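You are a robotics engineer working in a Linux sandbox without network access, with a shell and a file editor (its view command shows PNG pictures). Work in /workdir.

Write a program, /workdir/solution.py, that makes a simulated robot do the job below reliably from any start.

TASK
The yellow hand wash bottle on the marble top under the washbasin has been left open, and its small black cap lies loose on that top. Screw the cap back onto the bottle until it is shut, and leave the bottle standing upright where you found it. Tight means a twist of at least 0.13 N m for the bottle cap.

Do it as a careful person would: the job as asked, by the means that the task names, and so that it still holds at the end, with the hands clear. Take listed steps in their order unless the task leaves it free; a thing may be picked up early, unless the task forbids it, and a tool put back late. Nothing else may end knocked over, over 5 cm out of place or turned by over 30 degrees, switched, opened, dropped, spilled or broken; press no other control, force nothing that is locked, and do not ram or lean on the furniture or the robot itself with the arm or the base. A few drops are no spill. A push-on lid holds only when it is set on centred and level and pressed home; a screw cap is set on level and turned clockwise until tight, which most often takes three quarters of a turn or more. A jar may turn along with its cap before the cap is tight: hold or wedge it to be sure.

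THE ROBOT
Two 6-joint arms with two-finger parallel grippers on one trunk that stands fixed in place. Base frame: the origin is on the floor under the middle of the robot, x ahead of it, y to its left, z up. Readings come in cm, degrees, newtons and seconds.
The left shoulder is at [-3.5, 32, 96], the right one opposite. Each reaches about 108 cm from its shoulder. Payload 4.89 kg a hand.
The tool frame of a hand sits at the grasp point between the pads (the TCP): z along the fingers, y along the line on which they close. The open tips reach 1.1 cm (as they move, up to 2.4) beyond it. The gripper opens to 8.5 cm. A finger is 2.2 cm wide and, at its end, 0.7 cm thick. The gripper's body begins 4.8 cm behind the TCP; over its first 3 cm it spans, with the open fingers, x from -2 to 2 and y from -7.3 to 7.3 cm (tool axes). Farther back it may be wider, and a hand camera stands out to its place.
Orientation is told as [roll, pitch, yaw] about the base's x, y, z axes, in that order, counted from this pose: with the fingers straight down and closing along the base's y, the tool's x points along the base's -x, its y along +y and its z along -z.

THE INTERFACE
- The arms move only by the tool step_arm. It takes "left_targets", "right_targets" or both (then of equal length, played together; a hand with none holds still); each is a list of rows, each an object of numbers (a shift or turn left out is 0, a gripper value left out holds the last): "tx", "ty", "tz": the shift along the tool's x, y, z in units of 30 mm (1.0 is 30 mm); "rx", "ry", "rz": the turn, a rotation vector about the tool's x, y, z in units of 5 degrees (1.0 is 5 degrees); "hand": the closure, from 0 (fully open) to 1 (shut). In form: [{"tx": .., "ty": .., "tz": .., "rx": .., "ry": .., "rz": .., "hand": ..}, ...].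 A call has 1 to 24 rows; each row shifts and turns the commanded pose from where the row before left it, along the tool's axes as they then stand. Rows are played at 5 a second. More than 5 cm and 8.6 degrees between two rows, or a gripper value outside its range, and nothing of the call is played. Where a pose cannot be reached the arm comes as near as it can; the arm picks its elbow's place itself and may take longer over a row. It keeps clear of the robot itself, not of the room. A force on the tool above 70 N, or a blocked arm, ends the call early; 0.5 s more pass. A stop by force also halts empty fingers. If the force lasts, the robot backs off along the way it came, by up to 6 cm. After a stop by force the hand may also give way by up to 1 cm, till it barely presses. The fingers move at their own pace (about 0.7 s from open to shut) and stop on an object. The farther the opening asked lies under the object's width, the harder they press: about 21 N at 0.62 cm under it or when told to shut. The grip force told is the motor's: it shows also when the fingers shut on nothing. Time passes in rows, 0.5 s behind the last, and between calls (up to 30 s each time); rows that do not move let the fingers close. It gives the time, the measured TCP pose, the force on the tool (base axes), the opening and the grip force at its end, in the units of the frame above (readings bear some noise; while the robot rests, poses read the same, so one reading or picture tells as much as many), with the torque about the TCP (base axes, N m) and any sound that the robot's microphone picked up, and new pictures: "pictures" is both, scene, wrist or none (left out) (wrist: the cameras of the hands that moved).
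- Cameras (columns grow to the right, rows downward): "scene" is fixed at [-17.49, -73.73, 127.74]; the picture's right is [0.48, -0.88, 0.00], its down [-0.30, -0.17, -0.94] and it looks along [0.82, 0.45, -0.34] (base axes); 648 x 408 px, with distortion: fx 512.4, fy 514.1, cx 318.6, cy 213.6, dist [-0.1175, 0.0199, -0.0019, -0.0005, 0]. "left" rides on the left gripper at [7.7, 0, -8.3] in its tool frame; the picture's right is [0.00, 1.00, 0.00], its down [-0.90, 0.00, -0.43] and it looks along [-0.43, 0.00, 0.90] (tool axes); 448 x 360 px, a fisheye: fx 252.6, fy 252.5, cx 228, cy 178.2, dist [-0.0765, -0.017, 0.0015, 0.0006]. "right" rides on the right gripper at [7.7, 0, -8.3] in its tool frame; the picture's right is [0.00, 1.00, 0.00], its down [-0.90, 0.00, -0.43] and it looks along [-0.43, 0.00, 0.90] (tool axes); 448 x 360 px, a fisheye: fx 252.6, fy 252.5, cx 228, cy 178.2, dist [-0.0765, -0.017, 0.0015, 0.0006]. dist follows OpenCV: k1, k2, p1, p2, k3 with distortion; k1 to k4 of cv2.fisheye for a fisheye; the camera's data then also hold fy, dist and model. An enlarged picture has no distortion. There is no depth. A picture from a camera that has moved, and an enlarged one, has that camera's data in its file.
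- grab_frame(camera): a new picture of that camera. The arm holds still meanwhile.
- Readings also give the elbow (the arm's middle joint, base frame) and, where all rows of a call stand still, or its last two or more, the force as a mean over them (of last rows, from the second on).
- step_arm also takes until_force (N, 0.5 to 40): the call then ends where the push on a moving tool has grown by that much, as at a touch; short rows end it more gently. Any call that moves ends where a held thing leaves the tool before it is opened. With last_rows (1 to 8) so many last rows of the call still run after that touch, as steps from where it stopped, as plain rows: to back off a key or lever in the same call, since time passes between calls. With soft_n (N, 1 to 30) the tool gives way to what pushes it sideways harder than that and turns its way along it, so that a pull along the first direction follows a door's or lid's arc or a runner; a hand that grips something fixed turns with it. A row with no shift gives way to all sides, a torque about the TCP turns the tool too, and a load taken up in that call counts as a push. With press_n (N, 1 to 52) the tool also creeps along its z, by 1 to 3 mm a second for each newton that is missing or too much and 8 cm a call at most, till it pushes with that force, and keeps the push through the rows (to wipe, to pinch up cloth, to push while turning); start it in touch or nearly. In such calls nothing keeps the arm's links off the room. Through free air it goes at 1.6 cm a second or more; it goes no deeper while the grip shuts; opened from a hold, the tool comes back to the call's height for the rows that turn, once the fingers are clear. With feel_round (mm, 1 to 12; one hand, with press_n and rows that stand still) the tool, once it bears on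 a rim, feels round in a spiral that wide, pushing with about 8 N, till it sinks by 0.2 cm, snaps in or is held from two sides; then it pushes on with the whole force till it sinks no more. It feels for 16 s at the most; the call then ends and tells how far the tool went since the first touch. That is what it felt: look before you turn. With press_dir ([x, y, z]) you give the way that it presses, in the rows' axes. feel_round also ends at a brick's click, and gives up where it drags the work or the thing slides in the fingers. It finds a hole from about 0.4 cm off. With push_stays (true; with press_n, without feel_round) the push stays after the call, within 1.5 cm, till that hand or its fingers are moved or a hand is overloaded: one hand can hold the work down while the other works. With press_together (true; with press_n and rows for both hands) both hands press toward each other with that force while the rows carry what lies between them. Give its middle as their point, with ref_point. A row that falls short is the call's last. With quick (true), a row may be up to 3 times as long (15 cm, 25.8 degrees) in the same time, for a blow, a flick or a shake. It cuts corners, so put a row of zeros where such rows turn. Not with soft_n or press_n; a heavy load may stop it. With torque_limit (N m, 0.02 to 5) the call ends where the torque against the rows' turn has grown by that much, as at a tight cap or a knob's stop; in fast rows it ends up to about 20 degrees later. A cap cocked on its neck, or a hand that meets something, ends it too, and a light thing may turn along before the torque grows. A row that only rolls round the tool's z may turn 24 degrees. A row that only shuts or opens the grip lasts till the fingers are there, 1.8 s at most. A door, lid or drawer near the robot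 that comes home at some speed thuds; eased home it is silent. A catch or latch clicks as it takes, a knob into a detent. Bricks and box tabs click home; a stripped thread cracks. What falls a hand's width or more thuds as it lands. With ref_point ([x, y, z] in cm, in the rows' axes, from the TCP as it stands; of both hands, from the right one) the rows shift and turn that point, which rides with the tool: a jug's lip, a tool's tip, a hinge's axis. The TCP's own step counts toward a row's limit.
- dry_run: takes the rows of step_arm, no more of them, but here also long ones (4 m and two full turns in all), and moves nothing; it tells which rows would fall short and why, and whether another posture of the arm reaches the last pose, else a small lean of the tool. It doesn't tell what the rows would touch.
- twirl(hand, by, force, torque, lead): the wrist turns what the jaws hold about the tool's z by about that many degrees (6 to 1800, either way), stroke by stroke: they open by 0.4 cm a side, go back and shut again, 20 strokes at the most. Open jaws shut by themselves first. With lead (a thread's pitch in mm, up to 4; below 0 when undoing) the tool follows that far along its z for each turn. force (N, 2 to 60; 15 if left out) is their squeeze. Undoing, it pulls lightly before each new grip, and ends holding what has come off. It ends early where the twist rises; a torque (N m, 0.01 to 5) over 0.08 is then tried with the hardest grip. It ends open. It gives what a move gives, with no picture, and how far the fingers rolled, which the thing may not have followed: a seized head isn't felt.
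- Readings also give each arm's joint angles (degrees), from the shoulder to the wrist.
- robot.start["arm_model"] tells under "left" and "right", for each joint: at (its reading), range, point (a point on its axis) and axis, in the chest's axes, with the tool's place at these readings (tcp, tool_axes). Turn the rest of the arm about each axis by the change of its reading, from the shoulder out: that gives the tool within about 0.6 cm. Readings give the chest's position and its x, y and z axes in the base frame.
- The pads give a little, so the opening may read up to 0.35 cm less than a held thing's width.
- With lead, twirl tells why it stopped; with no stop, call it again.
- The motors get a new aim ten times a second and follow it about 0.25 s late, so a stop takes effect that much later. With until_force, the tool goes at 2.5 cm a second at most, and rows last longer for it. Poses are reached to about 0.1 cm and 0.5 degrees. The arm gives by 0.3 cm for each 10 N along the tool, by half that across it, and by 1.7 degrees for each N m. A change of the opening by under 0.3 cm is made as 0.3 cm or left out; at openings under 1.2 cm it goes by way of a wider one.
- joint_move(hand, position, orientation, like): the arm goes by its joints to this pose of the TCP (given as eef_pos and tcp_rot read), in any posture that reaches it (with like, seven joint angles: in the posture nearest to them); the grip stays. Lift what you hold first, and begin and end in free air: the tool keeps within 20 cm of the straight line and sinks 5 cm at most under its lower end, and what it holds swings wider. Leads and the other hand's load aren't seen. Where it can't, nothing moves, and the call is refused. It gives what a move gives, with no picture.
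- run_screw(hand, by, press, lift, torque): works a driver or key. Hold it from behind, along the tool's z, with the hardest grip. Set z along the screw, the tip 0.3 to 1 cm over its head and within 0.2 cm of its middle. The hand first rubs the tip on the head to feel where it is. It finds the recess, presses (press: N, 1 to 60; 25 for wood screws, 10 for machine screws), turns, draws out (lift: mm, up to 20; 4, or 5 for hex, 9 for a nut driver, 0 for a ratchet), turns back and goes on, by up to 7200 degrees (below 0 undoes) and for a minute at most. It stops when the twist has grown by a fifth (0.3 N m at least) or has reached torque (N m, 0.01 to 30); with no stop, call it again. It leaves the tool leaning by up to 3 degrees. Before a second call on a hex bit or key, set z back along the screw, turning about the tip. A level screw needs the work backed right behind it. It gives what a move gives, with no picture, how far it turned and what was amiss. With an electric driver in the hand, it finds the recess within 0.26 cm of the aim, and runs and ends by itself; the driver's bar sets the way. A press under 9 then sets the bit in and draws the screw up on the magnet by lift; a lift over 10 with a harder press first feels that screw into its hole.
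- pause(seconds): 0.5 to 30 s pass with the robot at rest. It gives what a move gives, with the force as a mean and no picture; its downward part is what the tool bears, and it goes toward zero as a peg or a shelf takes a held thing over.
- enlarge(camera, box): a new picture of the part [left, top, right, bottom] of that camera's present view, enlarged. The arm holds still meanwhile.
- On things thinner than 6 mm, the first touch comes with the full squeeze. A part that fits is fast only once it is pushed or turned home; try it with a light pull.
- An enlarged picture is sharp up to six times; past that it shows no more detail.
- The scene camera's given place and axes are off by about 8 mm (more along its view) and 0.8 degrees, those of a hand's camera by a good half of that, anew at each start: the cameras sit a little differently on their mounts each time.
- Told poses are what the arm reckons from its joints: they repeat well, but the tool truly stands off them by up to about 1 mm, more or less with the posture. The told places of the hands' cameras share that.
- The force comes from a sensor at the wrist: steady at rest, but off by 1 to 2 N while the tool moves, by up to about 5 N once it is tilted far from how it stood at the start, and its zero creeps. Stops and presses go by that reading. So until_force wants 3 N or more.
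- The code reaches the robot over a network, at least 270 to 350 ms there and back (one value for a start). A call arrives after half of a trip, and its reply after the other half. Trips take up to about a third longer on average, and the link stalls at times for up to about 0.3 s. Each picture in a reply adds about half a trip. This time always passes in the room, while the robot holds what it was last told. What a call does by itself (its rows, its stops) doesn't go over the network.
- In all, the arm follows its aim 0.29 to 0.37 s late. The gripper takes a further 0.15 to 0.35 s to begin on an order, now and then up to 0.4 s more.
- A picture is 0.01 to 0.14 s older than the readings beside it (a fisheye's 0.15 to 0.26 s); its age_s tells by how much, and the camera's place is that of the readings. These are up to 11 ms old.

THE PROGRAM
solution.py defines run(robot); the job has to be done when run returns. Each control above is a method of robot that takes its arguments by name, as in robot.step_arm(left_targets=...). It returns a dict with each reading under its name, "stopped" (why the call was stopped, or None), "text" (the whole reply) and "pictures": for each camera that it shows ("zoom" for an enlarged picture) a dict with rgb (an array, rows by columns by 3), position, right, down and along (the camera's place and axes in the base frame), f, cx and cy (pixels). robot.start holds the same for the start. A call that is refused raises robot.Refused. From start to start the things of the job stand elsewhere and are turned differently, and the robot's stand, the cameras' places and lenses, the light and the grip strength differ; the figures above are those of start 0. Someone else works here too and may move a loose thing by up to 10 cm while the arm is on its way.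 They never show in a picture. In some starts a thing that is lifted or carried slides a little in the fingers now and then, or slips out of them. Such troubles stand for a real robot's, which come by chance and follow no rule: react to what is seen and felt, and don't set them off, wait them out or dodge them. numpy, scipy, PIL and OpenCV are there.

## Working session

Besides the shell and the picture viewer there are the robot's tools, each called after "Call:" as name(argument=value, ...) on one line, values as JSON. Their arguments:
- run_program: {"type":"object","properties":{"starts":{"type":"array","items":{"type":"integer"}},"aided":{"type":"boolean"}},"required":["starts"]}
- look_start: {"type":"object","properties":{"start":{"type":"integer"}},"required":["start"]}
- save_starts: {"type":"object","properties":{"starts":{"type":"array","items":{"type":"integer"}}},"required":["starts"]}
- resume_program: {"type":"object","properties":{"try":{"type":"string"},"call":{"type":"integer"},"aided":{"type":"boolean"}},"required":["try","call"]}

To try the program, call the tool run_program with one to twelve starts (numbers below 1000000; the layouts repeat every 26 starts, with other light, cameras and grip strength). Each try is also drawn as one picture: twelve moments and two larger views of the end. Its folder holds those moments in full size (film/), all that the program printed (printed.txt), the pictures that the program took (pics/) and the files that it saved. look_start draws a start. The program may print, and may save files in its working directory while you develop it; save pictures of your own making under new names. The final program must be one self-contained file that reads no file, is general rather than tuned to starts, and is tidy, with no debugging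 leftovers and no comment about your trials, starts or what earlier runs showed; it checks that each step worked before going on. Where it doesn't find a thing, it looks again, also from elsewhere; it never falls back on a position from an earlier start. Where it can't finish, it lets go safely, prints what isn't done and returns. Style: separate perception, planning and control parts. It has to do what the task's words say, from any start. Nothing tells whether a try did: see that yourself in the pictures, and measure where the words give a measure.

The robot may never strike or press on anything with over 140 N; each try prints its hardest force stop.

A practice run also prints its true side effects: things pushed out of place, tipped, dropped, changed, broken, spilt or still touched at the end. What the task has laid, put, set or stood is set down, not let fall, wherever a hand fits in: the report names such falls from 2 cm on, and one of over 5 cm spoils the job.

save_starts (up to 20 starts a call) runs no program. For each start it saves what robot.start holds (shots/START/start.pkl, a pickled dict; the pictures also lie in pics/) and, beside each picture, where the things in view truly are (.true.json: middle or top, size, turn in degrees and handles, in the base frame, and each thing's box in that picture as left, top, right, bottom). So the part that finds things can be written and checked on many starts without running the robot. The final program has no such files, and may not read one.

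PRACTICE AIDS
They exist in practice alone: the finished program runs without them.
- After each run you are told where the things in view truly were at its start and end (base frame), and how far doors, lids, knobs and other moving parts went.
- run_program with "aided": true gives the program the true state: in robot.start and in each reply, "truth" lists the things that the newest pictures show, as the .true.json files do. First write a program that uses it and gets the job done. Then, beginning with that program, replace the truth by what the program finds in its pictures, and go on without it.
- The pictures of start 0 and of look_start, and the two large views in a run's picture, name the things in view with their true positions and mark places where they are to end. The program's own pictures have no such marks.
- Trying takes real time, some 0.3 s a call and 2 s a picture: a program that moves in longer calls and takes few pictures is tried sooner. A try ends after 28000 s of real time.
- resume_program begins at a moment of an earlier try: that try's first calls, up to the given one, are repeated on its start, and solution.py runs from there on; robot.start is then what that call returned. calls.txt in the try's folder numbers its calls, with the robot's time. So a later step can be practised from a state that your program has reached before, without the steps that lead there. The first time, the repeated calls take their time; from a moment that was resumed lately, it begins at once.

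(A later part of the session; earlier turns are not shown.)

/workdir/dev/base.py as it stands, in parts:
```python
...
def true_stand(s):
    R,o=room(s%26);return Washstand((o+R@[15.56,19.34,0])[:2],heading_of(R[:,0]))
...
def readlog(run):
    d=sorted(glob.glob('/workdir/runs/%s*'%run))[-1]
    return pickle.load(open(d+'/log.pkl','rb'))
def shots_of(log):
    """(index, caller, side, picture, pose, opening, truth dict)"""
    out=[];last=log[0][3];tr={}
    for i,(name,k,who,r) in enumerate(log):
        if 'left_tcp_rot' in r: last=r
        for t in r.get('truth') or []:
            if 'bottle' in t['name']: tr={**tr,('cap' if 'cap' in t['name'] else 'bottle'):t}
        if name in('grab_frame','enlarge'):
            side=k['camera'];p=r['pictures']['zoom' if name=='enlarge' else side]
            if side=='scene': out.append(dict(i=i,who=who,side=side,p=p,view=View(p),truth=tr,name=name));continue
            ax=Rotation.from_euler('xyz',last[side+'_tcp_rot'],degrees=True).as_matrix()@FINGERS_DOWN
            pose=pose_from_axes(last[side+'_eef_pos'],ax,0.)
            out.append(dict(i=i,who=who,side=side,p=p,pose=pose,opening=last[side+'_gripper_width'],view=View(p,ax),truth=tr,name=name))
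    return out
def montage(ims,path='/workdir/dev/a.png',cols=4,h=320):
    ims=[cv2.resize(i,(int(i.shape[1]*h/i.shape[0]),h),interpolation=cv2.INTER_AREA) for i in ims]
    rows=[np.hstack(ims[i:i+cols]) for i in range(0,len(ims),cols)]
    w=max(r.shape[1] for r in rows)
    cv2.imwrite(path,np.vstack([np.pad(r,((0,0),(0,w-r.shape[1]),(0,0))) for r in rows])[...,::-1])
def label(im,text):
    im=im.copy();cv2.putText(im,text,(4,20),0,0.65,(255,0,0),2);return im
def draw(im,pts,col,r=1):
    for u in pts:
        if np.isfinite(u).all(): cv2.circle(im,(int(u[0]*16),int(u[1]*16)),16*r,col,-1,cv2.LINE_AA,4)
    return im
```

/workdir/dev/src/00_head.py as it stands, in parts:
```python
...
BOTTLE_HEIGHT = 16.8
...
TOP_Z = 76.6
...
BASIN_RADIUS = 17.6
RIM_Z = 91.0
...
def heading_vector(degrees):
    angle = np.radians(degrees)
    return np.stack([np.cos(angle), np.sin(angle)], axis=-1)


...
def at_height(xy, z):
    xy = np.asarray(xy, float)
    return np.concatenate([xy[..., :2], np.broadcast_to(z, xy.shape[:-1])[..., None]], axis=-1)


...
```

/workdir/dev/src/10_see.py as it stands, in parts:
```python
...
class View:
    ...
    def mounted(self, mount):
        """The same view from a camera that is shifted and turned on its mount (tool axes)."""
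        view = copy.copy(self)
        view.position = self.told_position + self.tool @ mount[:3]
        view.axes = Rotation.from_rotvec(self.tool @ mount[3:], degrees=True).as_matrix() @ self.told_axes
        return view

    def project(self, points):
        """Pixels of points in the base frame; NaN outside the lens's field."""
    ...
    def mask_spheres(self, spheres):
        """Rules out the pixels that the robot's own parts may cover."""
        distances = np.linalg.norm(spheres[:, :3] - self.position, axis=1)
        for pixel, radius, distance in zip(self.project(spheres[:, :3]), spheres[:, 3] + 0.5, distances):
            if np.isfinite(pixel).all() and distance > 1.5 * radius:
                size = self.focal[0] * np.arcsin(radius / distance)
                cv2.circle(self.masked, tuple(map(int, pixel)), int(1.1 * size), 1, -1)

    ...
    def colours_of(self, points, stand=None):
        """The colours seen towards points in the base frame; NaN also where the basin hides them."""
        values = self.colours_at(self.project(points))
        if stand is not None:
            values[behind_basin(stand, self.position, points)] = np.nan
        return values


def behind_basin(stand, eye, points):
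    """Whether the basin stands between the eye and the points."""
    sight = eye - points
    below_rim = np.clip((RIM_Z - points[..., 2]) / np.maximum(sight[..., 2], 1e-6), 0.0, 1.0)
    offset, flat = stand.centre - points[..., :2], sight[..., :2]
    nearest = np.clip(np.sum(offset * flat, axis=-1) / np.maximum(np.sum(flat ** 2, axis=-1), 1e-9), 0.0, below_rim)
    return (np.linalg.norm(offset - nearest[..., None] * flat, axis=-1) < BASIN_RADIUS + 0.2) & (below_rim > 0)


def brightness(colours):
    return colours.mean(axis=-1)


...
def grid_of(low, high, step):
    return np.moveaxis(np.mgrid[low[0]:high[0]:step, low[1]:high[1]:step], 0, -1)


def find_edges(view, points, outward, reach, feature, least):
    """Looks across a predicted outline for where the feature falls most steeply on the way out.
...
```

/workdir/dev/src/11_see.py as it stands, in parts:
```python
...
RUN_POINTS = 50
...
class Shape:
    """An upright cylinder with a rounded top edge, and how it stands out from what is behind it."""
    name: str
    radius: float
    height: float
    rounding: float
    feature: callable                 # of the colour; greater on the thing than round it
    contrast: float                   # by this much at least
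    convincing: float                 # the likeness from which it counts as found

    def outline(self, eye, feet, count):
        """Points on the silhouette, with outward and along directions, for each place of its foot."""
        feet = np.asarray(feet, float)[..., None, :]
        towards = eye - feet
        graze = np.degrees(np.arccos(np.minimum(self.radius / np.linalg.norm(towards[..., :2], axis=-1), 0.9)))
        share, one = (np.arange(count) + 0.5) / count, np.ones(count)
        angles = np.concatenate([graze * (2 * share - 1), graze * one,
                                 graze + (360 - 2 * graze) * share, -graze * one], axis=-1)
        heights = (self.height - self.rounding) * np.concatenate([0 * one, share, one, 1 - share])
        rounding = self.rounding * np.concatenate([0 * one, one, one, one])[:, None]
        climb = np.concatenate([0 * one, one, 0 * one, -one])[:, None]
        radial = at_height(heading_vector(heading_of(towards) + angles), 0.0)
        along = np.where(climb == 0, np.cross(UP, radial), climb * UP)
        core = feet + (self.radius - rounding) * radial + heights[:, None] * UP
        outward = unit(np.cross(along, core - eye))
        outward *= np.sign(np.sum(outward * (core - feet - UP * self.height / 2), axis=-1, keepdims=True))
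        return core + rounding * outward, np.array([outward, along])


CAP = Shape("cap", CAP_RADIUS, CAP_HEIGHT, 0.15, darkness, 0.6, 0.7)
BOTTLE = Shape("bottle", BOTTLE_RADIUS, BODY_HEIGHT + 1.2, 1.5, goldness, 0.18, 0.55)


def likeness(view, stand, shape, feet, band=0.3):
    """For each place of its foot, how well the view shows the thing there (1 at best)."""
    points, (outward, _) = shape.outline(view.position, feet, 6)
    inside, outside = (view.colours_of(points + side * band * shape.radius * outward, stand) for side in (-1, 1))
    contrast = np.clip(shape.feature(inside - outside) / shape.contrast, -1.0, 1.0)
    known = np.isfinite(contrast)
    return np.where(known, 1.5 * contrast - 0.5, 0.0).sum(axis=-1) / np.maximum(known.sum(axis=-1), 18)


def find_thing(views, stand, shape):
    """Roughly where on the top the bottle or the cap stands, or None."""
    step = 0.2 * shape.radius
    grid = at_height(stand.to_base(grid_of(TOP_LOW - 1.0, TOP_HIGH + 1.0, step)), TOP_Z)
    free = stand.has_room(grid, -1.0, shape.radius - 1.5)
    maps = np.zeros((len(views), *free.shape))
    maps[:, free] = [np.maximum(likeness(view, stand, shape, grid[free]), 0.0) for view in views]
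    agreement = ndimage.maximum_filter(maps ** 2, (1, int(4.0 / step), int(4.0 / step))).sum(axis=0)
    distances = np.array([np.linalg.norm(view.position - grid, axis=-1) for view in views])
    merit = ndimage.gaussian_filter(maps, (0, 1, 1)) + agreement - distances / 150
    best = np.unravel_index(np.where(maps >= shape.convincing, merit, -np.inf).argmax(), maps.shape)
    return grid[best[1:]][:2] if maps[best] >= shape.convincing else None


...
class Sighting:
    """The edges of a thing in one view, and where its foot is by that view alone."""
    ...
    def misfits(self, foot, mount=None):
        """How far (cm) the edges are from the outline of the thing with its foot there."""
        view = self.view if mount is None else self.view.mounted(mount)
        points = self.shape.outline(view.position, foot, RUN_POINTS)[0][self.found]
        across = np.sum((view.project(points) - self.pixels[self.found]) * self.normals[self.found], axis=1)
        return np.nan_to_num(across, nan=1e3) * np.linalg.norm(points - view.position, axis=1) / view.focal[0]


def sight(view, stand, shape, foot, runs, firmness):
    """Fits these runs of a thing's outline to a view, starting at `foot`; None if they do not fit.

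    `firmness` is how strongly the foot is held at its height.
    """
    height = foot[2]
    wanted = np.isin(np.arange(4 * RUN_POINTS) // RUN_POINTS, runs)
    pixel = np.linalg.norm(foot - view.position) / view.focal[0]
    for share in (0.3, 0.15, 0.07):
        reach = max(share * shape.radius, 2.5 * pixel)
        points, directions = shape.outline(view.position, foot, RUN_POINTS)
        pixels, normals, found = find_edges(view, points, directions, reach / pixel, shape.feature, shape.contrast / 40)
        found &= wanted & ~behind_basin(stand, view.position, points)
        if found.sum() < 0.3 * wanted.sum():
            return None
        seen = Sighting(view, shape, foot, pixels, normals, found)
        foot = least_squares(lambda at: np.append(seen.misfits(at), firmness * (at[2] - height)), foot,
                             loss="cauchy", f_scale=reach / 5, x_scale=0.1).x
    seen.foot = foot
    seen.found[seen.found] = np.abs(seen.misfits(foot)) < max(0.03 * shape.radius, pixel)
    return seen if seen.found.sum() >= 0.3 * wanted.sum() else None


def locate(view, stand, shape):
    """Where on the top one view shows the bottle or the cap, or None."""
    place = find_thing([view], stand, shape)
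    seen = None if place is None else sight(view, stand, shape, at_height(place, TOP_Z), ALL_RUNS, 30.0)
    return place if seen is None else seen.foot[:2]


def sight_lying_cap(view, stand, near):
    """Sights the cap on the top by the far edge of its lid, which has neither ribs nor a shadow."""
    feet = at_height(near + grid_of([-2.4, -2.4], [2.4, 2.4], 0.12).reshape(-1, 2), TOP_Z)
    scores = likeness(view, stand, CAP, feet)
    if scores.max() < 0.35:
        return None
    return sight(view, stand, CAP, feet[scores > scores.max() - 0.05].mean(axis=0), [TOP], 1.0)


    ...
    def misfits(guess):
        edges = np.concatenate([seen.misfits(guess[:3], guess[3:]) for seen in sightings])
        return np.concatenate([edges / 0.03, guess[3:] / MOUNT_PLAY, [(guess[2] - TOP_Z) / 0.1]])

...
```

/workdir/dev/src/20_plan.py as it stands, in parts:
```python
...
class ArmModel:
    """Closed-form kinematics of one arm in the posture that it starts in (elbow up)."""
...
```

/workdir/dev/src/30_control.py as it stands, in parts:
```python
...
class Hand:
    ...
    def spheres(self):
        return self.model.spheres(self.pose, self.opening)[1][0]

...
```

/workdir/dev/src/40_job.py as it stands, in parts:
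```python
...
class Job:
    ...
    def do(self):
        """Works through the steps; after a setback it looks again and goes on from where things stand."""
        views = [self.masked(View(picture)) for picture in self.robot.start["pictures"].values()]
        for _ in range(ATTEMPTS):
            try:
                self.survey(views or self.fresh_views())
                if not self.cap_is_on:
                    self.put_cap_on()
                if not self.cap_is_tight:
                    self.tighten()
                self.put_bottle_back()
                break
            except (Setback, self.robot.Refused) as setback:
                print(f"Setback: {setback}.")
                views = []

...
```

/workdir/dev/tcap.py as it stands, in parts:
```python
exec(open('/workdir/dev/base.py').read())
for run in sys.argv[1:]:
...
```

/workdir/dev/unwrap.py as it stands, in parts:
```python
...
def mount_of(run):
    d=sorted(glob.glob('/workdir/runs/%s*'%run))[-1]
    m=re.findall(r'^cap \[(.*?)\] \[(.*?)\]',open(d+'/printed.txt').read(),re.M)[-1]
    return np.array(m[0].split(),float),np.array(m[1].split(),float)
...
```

View /workdir/dev/a.png

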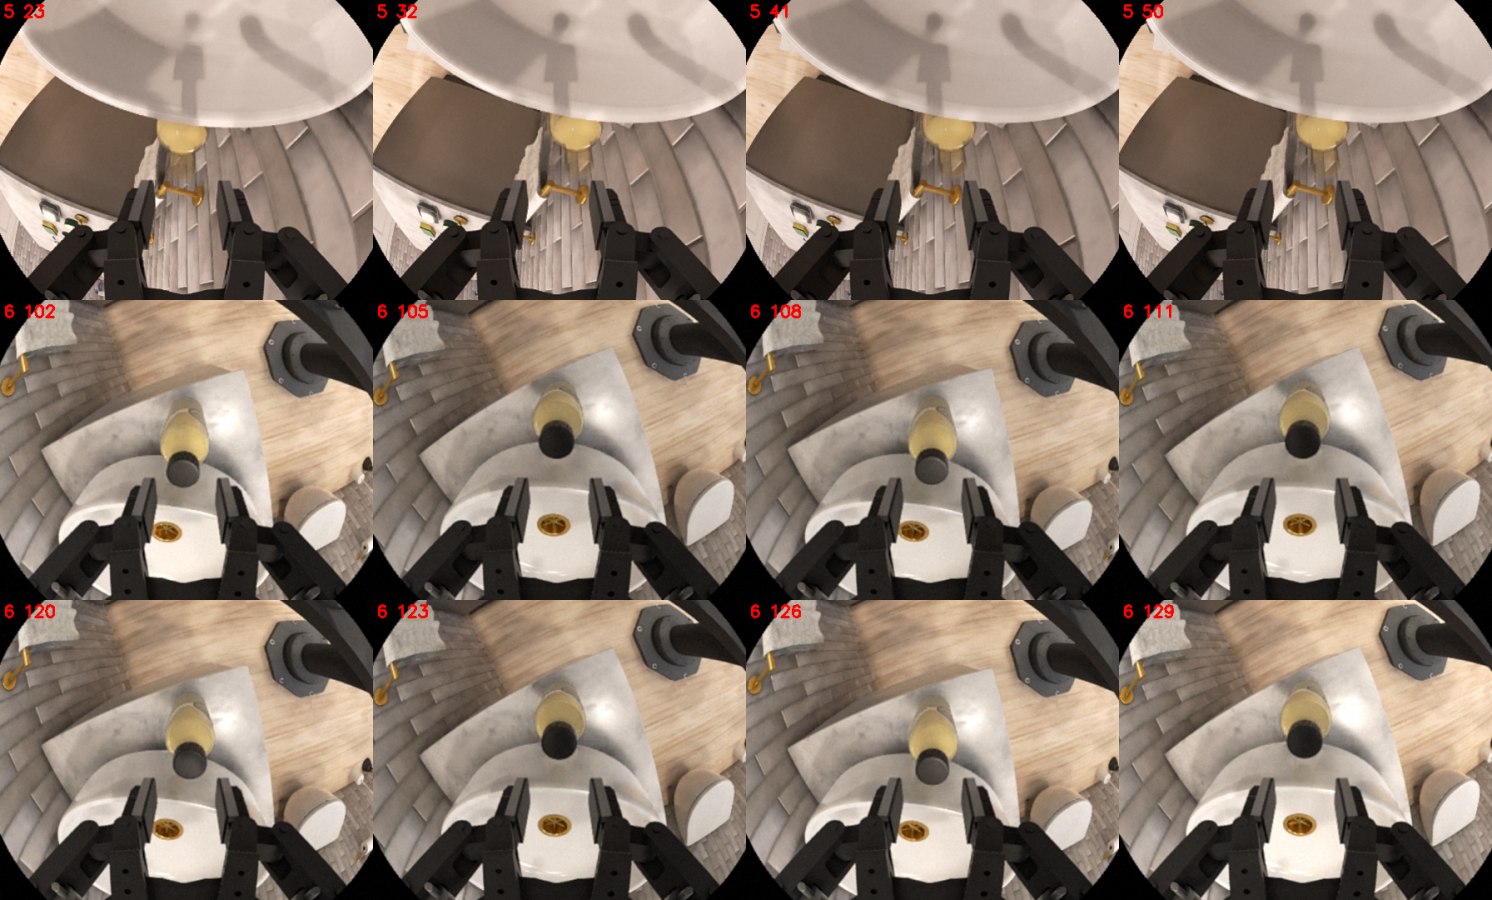

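```bash
cd /workdir; python - <<'E'
import re
p='dev/src/10_see.py';s=open(p).read()
old=s[s.index('def behind_basin'):s.index('def brightness')]
new='''def behind_post(eye, points, xy, radius, top):
    """Whether an upright cylinder that ends at the height `top` stands between the eye and the points."""
    sight = eye - points
    below_top = np.clip((top - points[..., 2]) / np.maximum(sight[..., 2], 1e-6), 0.0, 1.0)
    offset, flat = xy - points[..., :2], sight[..., :2]
    nearest = np.clip(np.sum(offset * flat, axis=-1) / np.maximum(np.sum(flat ** 2, axis=-1), 1e-9), 0.0, below_top)
    return (np.linalg.norm(offset - nearest[..., None] * flat, axis=-1) < radius) & (below_top > 0)


def behind_basin(stand, eye, points):
    return behind_post(eye, points, stand.centre, BASIN_RADIUS + 0.2, RIM_Z)


'''
s=s.replace(old,new);open(p,'w').write(s)
p='dev/src/11_see.py';s=open(p).read()
s=s.replace('''    convincing: float                 # the likeness from which it counts as found
''','''    convincing: float                 # the likeness from which it counts as found
    spire: tuple = (0.0, 0.0)         # radius and height of a slimmer part that stands on it
''')
s=s.replace('''        return core + rounding * outward, np.array([outward, along])
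''','''        return core + rounding * outward, np.array([outward, along])

    def hidden(self, stand, eye, feet, points):
        """Which points of its outline lie behind the basin or behind its own spire."""
        feet, (radius, height) = np.asarray(feet)[..., None, :], self.spire
        return behind_basin(stand, eye, points) | behind_post(eye, points, feet[..., :2], radius, feet[..., 2] + height)
''')
s=s.replace("goldness, 0.18, 0.55)","goldness, 0.18, 0.55, (1.4, BOTTLE_HEIGHT + 0.7))")
s=s.replace("    known = np.isfinite(contrast)\n","    known = np.isfinite(contrast) & ~shape.hidden(stand, view.position, feet, points)\n")
s=s.replace("found &= wanted & ~behind_basin(stand, view.position, points)","found &= wanted & ~shape.hidden(stand, view.position, foot, points)")
open(p,'w').write(s)
E
cat > dev/tglance.py <<'E'
exec(open('/workdir/dev/base.py').read())
import re
for d in sorted(glob.glob('/workdir/runs/*/log.pkl')):
    run=d.split('/')[-2]
    if run<(sys.argv[1] if len(sys.argv)>1 else '017'): continue
    log=readlog(run);st=true_stand(int(run.split('start')[1]))
    pr=open(d.replace('log.pkl','printed.txt')).read()
    m=re.findall(r'^cap \[[^\]]*\] \[([^\]]*)\]',pr,re.M) or re.findall(r'^calibrated \[[^\]]*\] \[([^\]]*)\]',pr,re.M)
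    mount=np.array(m[-1].split(),float)
    seen=set()
    S=[s for s in shots_of(log) if s['name']=='grab_frame' and 'glance' in s['who']]
    side=S[-1]['side']
    for s in S:
        key=tuple((s['pose']/1.0).round())
        if key in seen or s['side']!=side: continue
        seen.add(key)
        v=s['view'].mounted(mount);A=ArmModel(log[0][3],s['side']);v.mask_spheres(A.spheres(s['pose'],s['opening'])[1][0])
        t=np.array(s['truth']['bottle']['centre'][:2])
        r=find_thing([v],st,BOTTLE);b=locate(v,st,BOTTLE)
        print(run,s['i'],s['who'].split('<')[2],None if b is None else (r-t,b-t),'%.2f'%likeness(v,st,BOTTLE,at_height(t,TOP_Z)))
E
python dev/tglance.py; cat dev/tcap.py | head -30
```

```text
017_start0 5 hover_over_cap (array([ 0.23, -0.42]), array([ 0.23, -0.28])) 0.78
017_start0 19 hover_over_cap (array([ 0.23, -0.42]), array([ 0.22, -0.28])) 0.78
017_start0 23 carry_bottle None 0.44
017_start0 32 carry_bottle None 0.49
017_start0 35 carry_bottle (array([-0.11, -0.76]), array([-0.11, -0.76])) 0.48
017_start0 38 carry_bottle (array([-0.11, -2.8 ]), array([-0.11, -2.8 ])) 0.47
017_start0 52 hover_over_cap (array([ 0.6 , -0.23]), array([ 0.27, -0.16])) 0.78
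017_start0 72 set_cap_on (array([ 2.29, -1.25]), array([ 2.29, -1.25])) 0.56
017_start0 172 carry_bottle (array([0.53, 0.29]), array([ 0.24, -0.  ])) 0.80
017_start0 188 put_bottle_back (array([0.56, 0.2 ]), array([0.19, 0.03])) 0.71
017_start1 5 hover_over_cap (array([0.3 , 0.22]), array([0.17, 0.07])) 0.77
017_start1 19 hover_over_cap (array([0.3 , 0.22]), array([0.17, 0.07])) 0.76
017_start1 44 set_cap_on None 0.45
017_start1 101 put_bottle_back None 0.28
019_start2 24 overlook (array([ 0.18, -0.04]), array([0.16, 0.05])) 0.87
019_start2 41 carry_bottle (array([0.18, 0.44]), array([-0.05,  0.15])) 0.74
019_start2 52 overlook (array([0.44, 0.36]), array([0.1 , 0.04])) 0.93
019_start2 67 measure_neck (array([ 0.44, -0.12]), array([-0.08, -0.  ])) 0.82
019_start2 110 carry_bottle (array([0.06, 0.46]), array([-0.  ,  0.15])) 0.76
019_start2 113 carry_bottle (array([0.06, 0.46]), array([-0.03,  0.1 ])) 0.74
019_start2 123 measure_neck (array([-0.2 ,  0.18]), array([-0.01,  0.16])) 0.69
019_start2 149 measure_neck (array([-0.2 ,  0.18]), array([-0.03,  0.09])) 0.80
019_start2 152 measure_neck (array([ 0.28, -0.3 ]), array([-0.  ,  0.04])) 0.89
019_start2 178 measure_neck (array([-0.2 ,  0.08]), array([-0.02, -0.11])) 0.82
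019_start3 5 overlook (array([ 0.22, -0.14]), array([ 0.24, -0.01])) 0.78
019_start3 18 overlook (array([ 0.22, -0.14]), array([0.23, 0.02])) 0.81
019_start3 22 overlook (array([ 0.22, -0.14]), array([ 0.2, -0. ])) 0.83
019_start3 45 look_from (array([ 0.22, -0.14]), array([ 0.1 , -0.05])) 0.69
019_start4 5 overlook (array([0.44, 0.16]), array([0.2 , 0.08])) 0.74
019_start4 19 overlook (array([0.44, 0.16]), array([0.18, 0.07])) 0.71
019_start4 23 overlook (array([0.44, 0.16]), array([0.19, 0.07])) 0.71
019_start4 38 measure_neck (array([-0.04,  1.12]), array([-0.04,  1.12])) 0.74
019_start4 81 put_bottle_back (array([ 0.44, -1.28]), array([ 0.44, -1.28])) 0.43
019_start5 5 overlook (array([ 0.1, -0.1]), array([0.28, 0.11])) 0.65
019_start5 19 overlook (array([ 0.1, -0.1]), array([0.25, 0.12])) 0.65
019_start5 23 carry_bottle None 0.22
019_start5 32 carry_bottle None 0.28
019_start5 59 carry_bottle None 0.22
019_start5 86 carry_bottle None 0.22
019_start6 5 overlook (array([ 0.23, -0.04]), array([0.12, 0.07])) 0.77
019_start6 18 overlook (array([ 0.23, -0.04]), array([0.15, 0.05])) 0.74
019_start6 37 measure_neck None 0.54
019_start6 102 carry_bottle (array([0.55, 0.15]), array([0.14, 0.06])) 0.76
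019_start6 105 carry_bottle (array([0.55, 0.15]), array([0.12, 0.06])) 0.78
019_start6 108 carry_bottle (array([0.55, 0.15]), array([0.19, 0.02])) 0.75
019_start6 120 carry_bottle (array([0.55, 0.15]), array([0.17, 0.02])) 0.74
019_start6 129 carry_bottle (array([0.55, 0.15]), array([0.14, 0.03])) 0.77
019_start6 147 carry_bottle (array([0.55, 0.15]), array([0.14, 0.07])) 0.75
019_start6 195 carry_bottle (array([0.55, 0.15]), array([0.15, 0.04])) 0.77
019_start6 219 carry_bottle (array([0.55, 0.15]), array([0.14, 0.04])) 0.77
019_start7 5 overlook (array([0.44, 0.02]), array([ 0.34, -0.09])) 0.99
019_start7 19 overlook (array([0.44, 0.02]), array([ 0.39, -0.12])) 0.99
019_start7 23 carry_bottle (array([ 0.1 , -0.32]), array([ 0.12, -0.15])) 0.93
019_start7 34 overlook (array([ 0.62, -0.07]), array([0.28, 0.07])) 0.93
019_start7 49 measure_neck (array([ 0.62, -0.07]), array([-0.04,  0.15])) 0.76
019_start7 108 carry_bottle (array([-0.01, -0.23]), array([ 0.15, -0.14])) 0.94
019_start7 111 carry_bottle (array([-0.01, -0.23]), array([ 0.11, -0.1 ])) 0.94
019_start7 121 put_bottle_back (array([ 0.1 , -0.32]), array([ 0.11, -0.16])) 0.95
exec(open('/workdir/dev/base.py').read())
for run in sys.argv[1:]:
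    log=readlog(run);S=shots_of(log);n=int(sorted(glob.glob('/workdir/runs/%s*'%run))[-1].split('start')[1]);st=true_stand(n)
    C=[s for s in S if 'sight_cap' in s['who']][:6];ims=[];sg=[]
    for s in C:
        v=s['view'];xy=np.array(s['truth']['cap']['centre'][:2])
        nearby=xy+grid_of([-2,-2],[2,2],.15).reshape(-1,2);sc=likeness(v,st,CAP,nearby)
        seen=sight(v,st,CAP,at_height(nearby[sc>sc.max()-.05].mean(0),TOP_Z),(2,));sg.append(seen)
        print(s['i'],s['pose'],'like %.2f'%sc.max(),seen.foot,seen.found.reshape(4,-1).sum(1),'%.4f'%np.abs(seen.misfits(seen.foot)).mean())
        im=cv2.resize(s['p']['rgb'],None,fx=2,fy=2);im=(255*(im/255.)**.6).astype(np.uint8)
        draw(im,v.project(CAP.outline(v.position,seen.foot,50)[0])*2+.5,(0,255,0),2);draw(im,seen.pixels[seen.found]*2+.5,(255,0,0),2);draw(im,seen.pixels[~seen.found]*2+.5,(0,0,255),2);ims.append(im)
    np.set_printoptions(precision=3)
    t=time.time()
    print(fit_together(sg[:3],np.zeros(6),MOUNT_PLAY));f,m,e=fit_together(sg,np.zeros(6),MOUNT_PLAY);print(f,m,e,time.time()-t)
    print([np.abs(s.misfits(f,m)).mean().round(4) for s in sg])
    montage(ims,cols=3,h=600)
    for r in (1.18,1.2,1.21,1.22,1.23):
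      for ro in (0.1,0.15,0.25):
        CAP.radius=r;CAP.rounding=ro
        f,m,e=fit_together(sg,np.zeros(6),MOUNT_PLAY);print(r,ro,f,m,np.array([np.abs(s.misfits(f,m)).mean() for s in sg])*10)
```

```bash
cd /workdir; cat > dev/q.py <<'E'
exec(open('/workdir/dev/base.py').read())
import re
ims=[]
for run,ids in (('017_start0',(23,35,72)),('017_start1',(44,101)),('019_start4',(38,81)),('019_start6',(37,))):
    log=readlog(run);st=true_stand(int(run.split('start')[1]))
    pr=open('/workdir/runs/%s/printed.txt'%run).read()
    m=re.findall(r'^cap \[[^\]]*\] \[([^\]]*)\]',pr,re.M) or re.findall(r'^calibrated \[[^\]]*\] \[([^\]]*)\]',pr,re.M)
    mount=np.array(m[-1].split(),float)
    for s in shots_of(log):
        if s['i'] not in ids: continue
        v=s['view'].mounted(mount);A=ArmModel(log[0][3],s['side']);v.mask_spheres(A.spheres(s['pose'],s['opening'])[1][0])
        t=at_height(np.array(s['truth']['bottle']['centre'][:2]),TOP_Z)
        pts,(o,_)=BOTTLE.outline(v.position,t,6);a,b=pts-.72*o,pts+.72*o
        c=BOTTLE.feature(v.colours_of(a,st)-v.colours_of(b,st))/BOTTLE.contrast;c[BOTTLE.hidden(st,v.position,t,pts)]=np.nan
        print(run,s['i'],c.round(1).reshape(4,6).tolist())
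        im=s['p']['rgb'].copy();im[v.masked>0]//=2;im=cv2.resize(im,None,fx=3,fy=3)
        draw(im,v.project(a)*3+1,(0,255,0),2);draw(im,v.project(b)*3+1,(255,0,0),2)
        u=(v.project(t+[0,0,9])*3).astype(int);x0,y0=max(u[0]-220,0),max(u[1]-220,0)
        ims.append(label(im[y0:y0+440,x0:x0+440],run[-1]+' %d'%s['i']))
montage(ims,h=380)
E
python dev/q.py
```

```text
017_start0 23 [[nan, nan, nan, nan, nan, nan], [nan, nan, nan, 0.6000000238418579, 1.2000000476837158, 1.2999999523162842], [1.600000023841858, 1.7000000476837158, nan, nan, 1.7000000476837158, 1.7000000476837158], [1.0, 0.699999988079071, nan, nan, nan, nan]]
017_start0 35 [[nan, nan, nan, nan, nan, nan], [nan, nan, 0.10000000149011612, 0.6000000238418579, 0.8999999761581421, 1.2000000476837158], [1.399999976158142, 1.5, nan, nan, 1.600000023841858, 1.600000023841858], [1.100000023841858, 1.0, 0.800000011920929, nan, nan, nan]]
017_start0 72 [[0.699999988079071, 0.699999988079071, 0.800000011920929, 0.800000011920929, 0.30000001192092896, 0.30000001192092896], [-0.0, 0.0, 0.800000011920929, 1.100000023841858, 1.100000023841858, 1.5], [1.399999976158142, 1.399999976158142, nan, nan, nan, 1.7999999523162842], [1.7999999523162842, 1.399999976158142, 1.100000023841858, 0.800000011920929, 0.4000000059604645, 0.5]]
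017_start1 44 [[0.800000011920929, 0.800000011920929, 0.6000000238418579, 0.5, 0.4000000059604645, nan], [nan, nan, nan, nan, nan, nan], [nan, nan, nan, nan, nan, 1.2000000476837158], [1.100000023841858, 1.0, 0.800000011920929, 1.100000023841858, 0.6000000238418579, 0.8999999761581421]]
017_start1 101 [[nan, nan, nan, nan, nan, nan], [nan, nan, nan, nan, nan, 1.0], [0.8999999761581421, 0.6000000238418579, nan, nan, 1.0, 1.0], [1.5, nan, nan, nan, nan, nan]]
019_start4 38 [[0.699999988079071, 0.699999988079071, 0.699999988079071, 0.6000000238418579, 0.6000000238418579, 0.5], [0.6000000238418579, 0.6000000238418579, 0.8999999761581421, 1.2999999523162842, 1.399999976158142, 2.0], [1.899999976158142, nan, nan, nan, nan, 1.899999976158142], [1.899999976158142, 1.600000023841858, 1.399999976158142, 1.100000023841858, 0.800000011920929, 0.699999988079071]]
019_start4 81 [[nan, nan, nan, nan, nan, nan], [nan, 0.800000011920929, 0.800000011920929, 1.2000000476837158, 0.800000011920929, 0.8999999761581421], [0.800000011920929, 0.10000000149011612, nan, nan, 0.800000011920929, 1.2000000476837158], [1.2999999523162842, 0.800000011920929, nan, nan, nan, nan]]
019_start6 37 [[1.0, 0.8999999761581421, 0.800000011920929, 0.800000011920929, 0.800000011920929, 0.699999988079071], [0.5, 0.5, 1.0, 1.2999999523162842, 1.100000023841858, 1.5], [1.600000023841858, nan, nan, nan, nan, nan], [nan, nan, nan, nan, nan, nan]]
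```

View /workdir/dev/a.png

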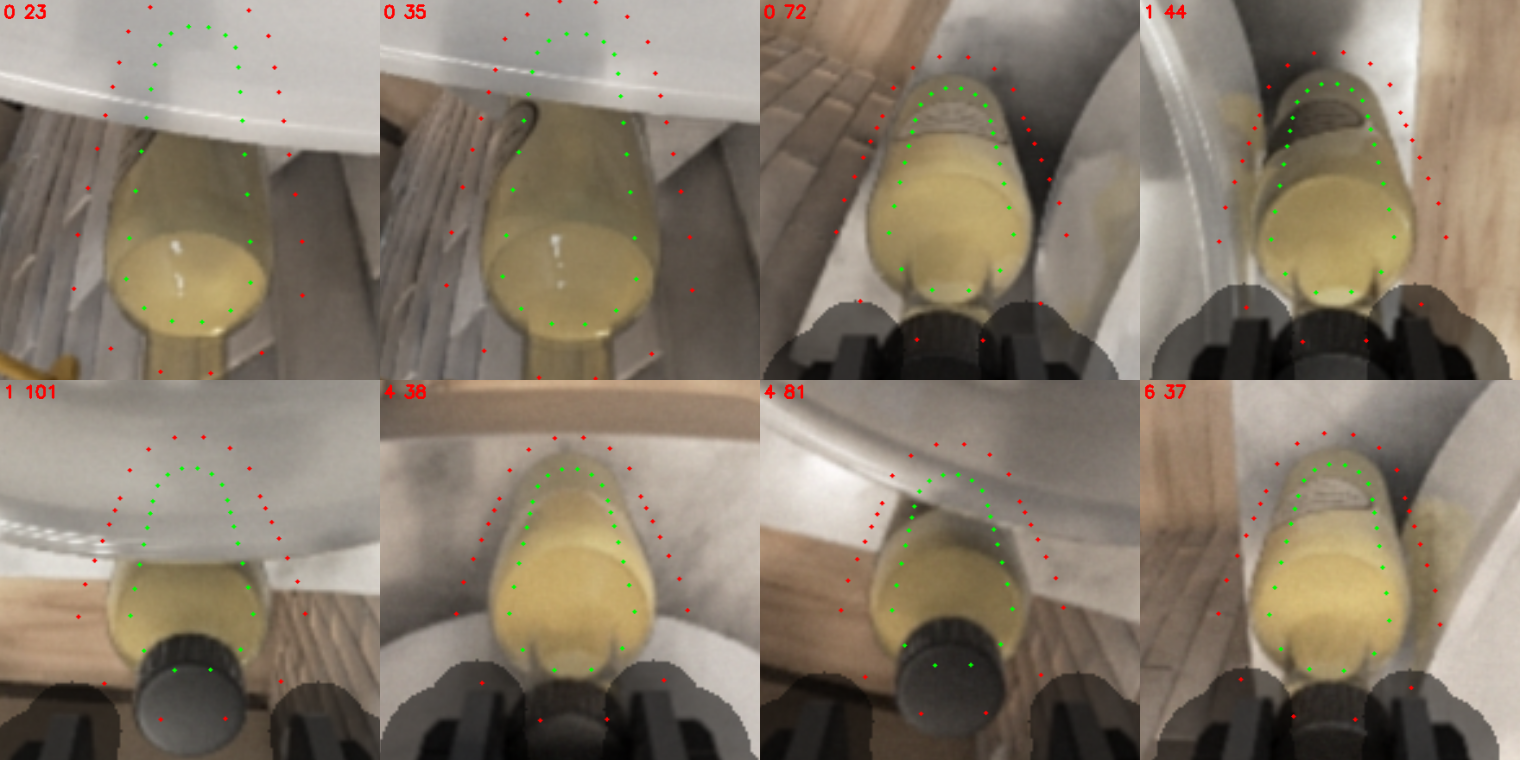

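```bash
cd /workdir; python - <<'E'
p='dev/src/11_see.py';s=open(p).read()
s=s.replace('''    convincing: float                 # the likeness from which it counts as found
''','''    convincing: float                 # the likeness from which it counts as found
    tolerance: float                  # how far the real outline may stray from this one
''')
s=s.replace("darkness, 0.6, 0.7)","darkness, 0.6, 0.7, 0.036)").replace("goldness, 0.18, 0.55, (1.4","goldness, 0.18, 0.55, 0.15, (1.4")
old=s[s.index('def likeness'):s.index('def find_thing')]
new='''def likeness(view, stand, shape, feet, band=0.3, in_view=0.75):
    """For each place of its foot, how well the view shows the thing there (1 at best).

    The score is lowered where less than the share `in_view` of its outline can be seen.
    """
    points, (outward, _) = shape.outline(view.position, feet, 6)
    inside, outside = (view.colours_of(points + side * band * shape.radius * outward) for side in (-1, 1))
    contrast = np.clip(shape.feature(inside - outside) / shape.contrast, -1.0, 1.0)
    known = np.isfinite(contrast) & ~shape.hidden(stand, view.position, feet, points)
    scores = np.where(known, 1.5 * contrast - 0.5, 0.0)
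    return scores.sum(axis=-1) / np.maximum(known.sum(axis=-1), in_view * known.shape[-1])


'''
s=s.replace(old,new)
old=s[s.index("    height = foot[2]\n"):s.index('def sight_lying_cap')]
new='''    height = foot[2]
    pixel = np.linalg.norm(foot - view.position) / view.focal[0]
    for share in (0.3, 0.15, 0.07):
        reach = max(share * shape.radius, 2.5 * pixel, 2.0 * shape.tolerance)
        points, directions = shape.outline(view.position, foot, RUN_POINTS)
        pixels, normals, found = find_edges(view, points, directions, reach / pixel, shape.feature, shape.contrast / 40)
        wanted = np.isin(np.arange(len(points)) // RUN_POINTS, runs) & ~shape.hidden(stand, view.position, foot, points)
        enough = max(0.3 * wanted.sum(), 15)
        found &= wanted
        if found.sum() < enough:
            return None
        seen = Sighting(view, shape, foot, pixels, normals, found)
        foot = least_squares(lambda at: np.append(seen.misfits(at), firmness * (at[2] - height)), foot,
                             loss="cauchy", f_scale=reach / 5, x_scale=0.1).x
    seen.foot = foot
    seen.found[seen.found] = np.abs(seen.misfits(foot)) < max(shape.tolerance, pixel)
    return seen if seen.found.sum() >= enough else None


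def locate(view, stand, shape, expected=None):
    """Where on the top one view shows the bottle or the cap, or None; the expected place is tried first."""
    def confirmed(place):
        seen = None if place is None else sight(view, stand, shape, at_height(place, TOP_Z), ALL_RUNS, 30.0)
        if seen is not None and likeness(view, stand, shape, seen.foot, in_view=0.25) >= shape.convincing:
            return seen.foot[:2]
        return None

    place = confirmed(expected)
    return confirmed(find_thing([view], stand, shape)) if place is None else place


'''
s=s.replace(old,new)
open(p,'w').write(s)
E
cat > dev/tglance.py <<'E'
exec(open('/workdir/dev/base.py').read())
import re
rng=np.random.default_rng(0)
for d in sorted(glob.glob('/workdir/runs/*/log.pkl')):
    run=d.split('/')[-2]
    if run<(sys.argv[1] if len(sys.argv)>1 else '017'): continue
    log=readlog(run);st=true_stand(int(run.split('start')[1]))
    pr=open(d.replace('log.pkl','printed.txt')).read()
    m=re.findall(r'^cap \[[^\]]*\] \[([^\]]*)\]',pr,re.M) or re.findall(r'^calibrated \[[^\]]*\] \[([^\]]*)\]',pr,re.M)
    mount=np.array(m[-1].split(),float)
    seen=set()
    S=[s for s in shots_of(log) if s['name']=='grab_frame' and 'glance' in s['who']]
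    side=S[-1]['side']
    for s in S:
        key=tuple((s['pose']/2.0).round())
        if key in seen or s['side']!=side: continue
        seen.add(key)
        v=s['view'].mounted(mount);A=ArmModel(log[0][3],s['side']);v.mask_spheres(A.spheres(s['pose'],s['opening'])[1][0])
        t=np.array(s['truth']['bottle']['centre'][:2])
        b=locate(v,st,BOTTLE);out=[]
        for r in (0.3,1.0,2.0,4.0):
            es=[locate(v,st,BOTTLE,t+r*heading_vector(a)) for a in (20,110,200,290)]
            out.append('%s/%d'%(max([np.linalg.norm(e-t).round(2) for e in es if e is not None],default='-'),sum(e is None for e in es)))
        print(run,s['i'],s['who'].split('<')[2],None if b is None else (b-t),'%.2f'%likeness(v,st,BOTTLE,at_height(t,TOP_Z),in_view=.25),*out)
E
python dev/tglance.py
```

```text
017_start0 5 hover_over_cap [ 0.23 -0.28] 0.78 0.36/0 0.36/0 0.36/0 0.36/0
017_start0 19 hover_over_cap [ 0.22 -0.28] 0.78 0.36/0 0.36/0 0.36/0 0.36/0
017_start0 23 carry_bottle None 0.88 0.99/0 0.99/2 1.31/3 -/4
017_start0 32 carry_bottle None 0.88 0.89/0 1.87/2 1.7/3 -/4
017_start0 35 carry_bottle [-0.19 -0.77] 0.78 0.83/0 1.36/0 0.79/0 0.79/0
017_start0 38 carry_bottle [ 0.03 -2.36] 0.77 0.76/0 2.42/0 2.36/0 2.36/0
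017_start0 52 hover_over_cap [ 0.27 -0.16] 0.78 0.31/0 0.31/0 0.31/0 0.31/0
017_start0 72 set_cap_on None 0.56 0.09/0 0.09/2 -/4 -/4
017_start0 172 carry_bottle [ 0.24 -0.01] 0.80 0.25/0 0.25/0 0.25/0 0.24/0
017_start0 175 carry_bottle [0.21 0.  ] 0.81 0.21/0 0.21/0 0.21/0 0.21/0
017_start0 188 put_bottle_back [0.2  0.04] 0.71 0.2/0 0.51/0 0.21/0 0.2/0
017_start1 5 hover_over_cap [0.17 0.07] 0.79 0.19/0 0.35/0 0.19/0 0.19/0
017_start1 44 set_cap_on None 0.67 0.13/0 0.29/2 -/4 -/4
017_start1 101 put_bottle_back None 0.85 -/4 1.59/3 -/4 -/4
019_start2 24 overlook [0.16 0.05] 0.87 0.17/0 0.2/0 1.64/0 0.17/0
019_start2 41 carry_bottle [-0.05  0.15] 0.74 0.15/0 0.56/0 0.15/0 0.15/0
019_start2 52 overlook [0.1  0.04] 0.93 0.11/0 0.11/0 1.01/0 0.11/0
019_start2 67 measure_neck [-0.08 -0.  ] 0.82 0.08/0 0.08/0 0.08/0 0.08/0
019_start2 110 carry_bottle [-0.    0.14] 0.76 0.14/0 0.15/0 0.14/0 0.14/0
019_start2 113 carry_bottle [-0.03  0.1 ] 0.74 0.1/0 1.03/0 0.1/0 0.1/0
019_start2 123 measure_neck [-0.    0.16] 0.69 0.16/0 0.16/0 0.16/0 0.16/0
019_start2 149 measure_neck [-0.03  0.1 ] 0.80 0.11/0 0.23/0 0.1/0 0.1/0
019_start2 152 measure_neck [-0.    0.04] 0.89 0.04/0 0.25/0 0.04/0 0.04/0
019_start2 181 measure_neck [-0.   -0.03] 0.87 0.03/0 0.06/0 0.03/0 0.03/0
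019_start2 210 measure_neck [0.01 0.01] 0.89 0.01/0 0.04/0 0.01/0 0.01/0
019_start3 5 overlook [ 0.24 -0.01] 0.79 0.24/0 0.28/0 0.24/0 0.24/0
019_start3 22 overlook [ 0.2 -0. ] 0.83 0.2/0 0.2/0 0.2/0 0.2/0
019_start3 45 look_from [ 0.1  -0.05] 0.86 0.11/0 1.43/0 1.34/0 0.11/0
019_start4 5 overlook [0.2  0.08] 0.74 0.22/0 0.23/0 1.23/0 0.22/0
019_start4 19 overlook [0.18 0.07] 0.71 0.19/0 0.3/0 0.19/0 0.19/0
019_start4 23 overlook [0.19 0.07] 0.71 0.21/0 0.33/0 0.21/0 0.21/0
019_start4 38 measure_neck [-0.22  1.87] 0.74 0.04/0 1.88/0 1.88/0 1.88/0
019_start4 81 put_bottle_back [ 0.3 -1.4] 0.61 0.72/0 1.43/0 1.69/0 1.43/0
019_start5 5 overlook [0.28 0.11] 0.89 0.3/0 0.29/0 0.29/0 0.29/0
019_start5 19 overlook [0.25 0.12] 0.91 0.27/0 0.36/0 0.27/0 0.27/0
019_start5 23 carry_bottle None 0.67 -/4 -/4 -/4 -/4
019_start5 32 carry_bottle None 0.83 -/4 -/4 -/4 -/4
019_start5 59 carry_bottle None 0.67 -/4 0.84/3 -/4 -/4
019_start5 86 carry_bottle None 0.67 -/4 0.87/2 1.15/3 -/4
019_start6 5 overlook [0.12 0.07] 0.77 0.14/0 0.14/0 0.14/0 0.14/0
019_start6 18 overlook [0.15 0.05] 0.74 0.16/0 0.23/0 0.16/0 0.16/0
019_start6 37 measure_neck None 0.49 -/4 -/4 -/4 -/4
019_start6 102 carry_bottle [0.14 0.06] 0.76 0.16/0 0.16/0 2.38/0 0.16/0
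019_start6 105 carry_bottle [0.12 0.06] 0.78 0.13/0 0.13/0 1.46/0 0.13/0
019_start6 138 carry_bottle [0.17 0.02] 0.75 0.18/0 0.18/0 0.17/0 0.17/0
019_start7 5 overlook [ 0.34 -0.09] 0.99 0.35/0 0.35/0 0.35/0 0.35/0
019_start7 19 overlook [ 0.39 -0.12] 0.99 0.41/0 0.41/0 0.41/0 0.41/0
019_start7 23 carry_bottle [ 0.12 -0.15] 0.93 0.19/0 0.66/0 0.19/0 0.19/0
019_start7 34 overlook [0.28 0.07] 0.93 0.29/0 0.29/0 1.72/0 0.29/0
019_start7 49 measure_neck [-0.04  0.15] 0.76 0.15/0 0.17/0 0.15/0 0.15/0
019_start7 108 carry_bottle [ 0.15 -0.14] 0.94 0.21/0 0.21/0 0.21/0 0.21/0
019_start7 121 put_bottle_back [ 0.11 -0.16] 0.95 0.19/0 0.59/0 1.8/0 0.19/0
```

```bash
cd /workdir; cat > dev/gl_data.py <<'E'
exec(open('/workdir/dev/base.py').read())
import re
def glances(first='017',step=2.0):
  out=[]
  for d in sorted(glob.glob('/workdir/runs/*/log.pkl')):
    run=d.split('/')[-2]
    if run<first: continue
    log=readlog(run);st=true_stand(int(run.split('start')[1]))
    pr=open(d.replace('log.pkl','printed.txt')).read()
    m=re.findall(r'^cap \[[^\]]*\] \[([^\]]*)\]',pr,re.M) or re.findall(r'^calibrated \[[^\]]*\] \[([^\]]*)\]',pr,re.M)
    if not m: continue
    mount=np.array(m[-1].split(),float)
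    seen=set()
    S=[s for s in shots_of(log) if s['name']=='grab_frame' and s['side']!='scene' and 'fresh_views' not in s['who'] and 'bottle' in s['truth']]
    side=S[-1]['side']
    for s in S:
        key=tuple((s['pose']/step).round())
        if key in seen or s['side']!=side: continue
        seen.add(key)
        v=s['view'].mounted(mount);A=ArmModel(log[0][3],s['side']);v.mask_spheres(A.spheres(s['pose'],s['opening'])[1][0])
        out.append((run,s,v,st,np.array(s['truth']['bottle']['centre'][:2])))
  return out
E
cat > dev/q.py <<'E'
exec(open('/workdir/dev/gl_data.py').read())
def lk(view,stand,shape,feet,band,count,con,in_view):
    points, (outward, _) = shape.outline(view.position, feet, count)
    inside, outside = (view.colours_of(points + side * band * shape.radius * outward) for side in (-1, 1))
    contrast = np.clip(shape.feature(inside - outside) / con, -1.0, 1.0)
    known = np.isfinite(contrast) & ~shape.hidden(stand, view.position, feet, points)
    return np.where(known,contrast,0).sum(-1)/np.maximum(known.sum(-1),in_view*known.shape[-1]),known.mean(-1)
G=glances()
g=grid_of([-3,-3],[3.01,3.01],0.12).reshape(-1,2)
for rad,band,con,iv in ((2.4,.12,.18,.3),(2.3,.1,.18,.3),(2.3,.1,.3,.3),(2.3,.06,.18,.3),(2.3,.1,.3,.75)):
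  BOTTLE.radius=rad;E=[];t0=time.time()
  for run,s,v,st,t in G:
    sc,kn=lk(v,st,BOTTLE,at_height(t+g,TOP_Z),band,12,con,iv);i=sc.argmax()
    far=sc[np.linalg.norm(g-g[i],axis=1)>1].max()
    E.append((np.linalg.norm(g[i]),sc[i],far,kn[len(g)//2]))
  E=np.array(E);print(rad,band,con,iv,time.time()-t0)
  full=E[:,3]>.6
  print(' full',E[full,0].mean().round(2),E[full,0].max().round(2),E[full,1].min().round(2),(E[full,1]-E[full,2]).min().round(2));print(' part',[(G[i][0][-1],G[i][1]['i'],*E[i].round(2).tolist()) for i in np.where(~full)[0]])
E
python dev/q.py
```

```text
2.4 0.12 0.18 0.3 5.494616746902466
 full 0.15 0.38 0.58 0.08
 part [('0', 23, 0.12, 0.8, 0.63, 0.35), ('0', 32, 0.0, 0.79, 0.63, 0.35), ('0', 35, 0.12, 0.75, 0.63, 0.42), ('0', 38, 0.24, 0.72, 0.64, 0.44), ('1', 44, 0.12, 0.73, 0.52, 0.54), ('1', 101, 1.2, 0.64, 0.47, 0.21), ('4', 81, 0.72, 0.53, 0.51, 0.48), ('5', 5, 0.34, 0.8, 0.51, 0.56), ('5', 19, 0.17, 0.81, 0.49, 0.54), ('5', 23, 0.76, 0.33, 0.3, 0.15), ('5', 32, 0.54, 0.41, 0.36, 0.12), ('5', 59, 2.92, 0.33, 0.32, 0.15), ('5', 86, 0.12, 0.36, 0.3, 0.15)]
2.3 0.1 0.18 0.3 6.648722887039185
 full 0.1 0.34 0.55 0.13
 part [('0', 23, 0.12, 0.83, 0.58, 0.35), ('0', 32, 0.0, 0.83, 0.59, 0.35), ('0', 35, 0.12, 0.8, 0.52, 0.44), ('0', 38, 0.12, 0.75, 0.51, 0.44), ('1', 44, 0.12, 0.69, 0.46, 0.56), ('1', 101, 0.84, 0.59, 0.38, 0.23), ('4', 81, 0.17, 0.53, 0.46, 0.5), ('5', 5, 0.12, 0.73, 0.45, 0.58), ('5', 19, 0.12, 0.73, 0.42, 0.58), ('5', 23, 0.0, 0.36, 0.26, 0.15), ('5', 32, 0.43, 0.42, 0.34, 0.12), ('5', 59, 0.24, 0.36, 0.29, 0.15), ('5', 86, 0.12, 0.41, 0.28, 0.15)]
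2.3 0.1 0.3 0.3 6.959840536117554
 full 0.11 0.27 0.35 0.08
 part [('0', 23, 0.24, 0.58, 0.39, 0.35), ('0', 32, 0.12, 0.55, 0.36, 0.35), ('0', 35, 0.12, 0.52, 0.33, 0.44), ('0', 38, 0.36, 0.5, 0.37, 0.44), ('1', 44, 0.12, 0.44, 0.3, 0.56), ('1', 101, 0.84, 0.36, 0.23, 0.23), ('4', 81, 0.17, 0.32, 0.28, 0.5), ('5', 5, 0.12, 0.48, 0.3, 0.58), ('5', 19, 0.12, 0.48, 0.28, 0.58), ('5', 23, 0.7, 0.25, 0.18, 0.15), ('5', 32, 0.54, 0.32, 0.25, 0.12), ('5', 59, 0.24, 0.23, 0.18, 0.15), ('5', 86, 0.27, 0.27, 0.18, 0.15)]
2.3 0.06 0.18 0.3 6.571577072143555
 full 0.11 0.27 0.38 0.07
 part [('0', 23, 0.24, 0.69, 0.44, 0.35), ('0', 32, 0.24, 0.63, 0.41, 0.35), ('0', 35, 0.12, 0.59, 0.36, 0.44), ('0', 38, 0.36, 0.61, 0.4, 0.44), ('1', 44, 0.12, 0.54, 0.37, 0.56), ('1', 101, 1.08, 0.39, 0.27, 0.23), ('4', 81, 0.38, 0.33, 0.25, 0.5), ('5', 5, 0.12, 0.53, 0.33, 0.58), ('5', 19, 0.12, 0.54, 0.31, 0.58), ('5', 23, 0.7, 0.29, 0.19, 0.15), ('5', 32, 0.54, 0.4, 0.25, 0.12), ('5', 59, 0.54, 0.27, 0.2, 0.15), ('5', 86, 0.65, 0.3, 0.23, 0.15)]
2.3 0.1 0.3 0.75 5.788029193878174
 full 0.1 0.24 0.35 0.08
 part [('0', 23, 0.0, 0.26, 0.2, 0.35), ('0', 32, 0.12, 0.26, 0.21, 0.35), ('0', 35, 0.0, 0.28, 0.21, 0.44), ('0', 38, 0.0, 0.28, 0.22, 0.44), ('1', 44, 0.12, 0.33, 0.27, 0.56), ('1', 101, 0.96, 0.16, 0.11, 0.23), ('4', 81, 0.97, 0.23, 0.18, 0.5), ('5', 5, 0.17, 0.41, 0.25, 0.58), ('5', 19, 0.17, 0.39, 0.23, 0.58), ('5', 23, 0.7, 0.1, 0.07, 0.15), ('5', 32, 0.54, 0.13, 0.1, 0.12), ('5', 59, 0.24, 0.09, 0.07, 0.15), ('5', 86, 0.27, 0.11, 0.07, 0.15)]
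```

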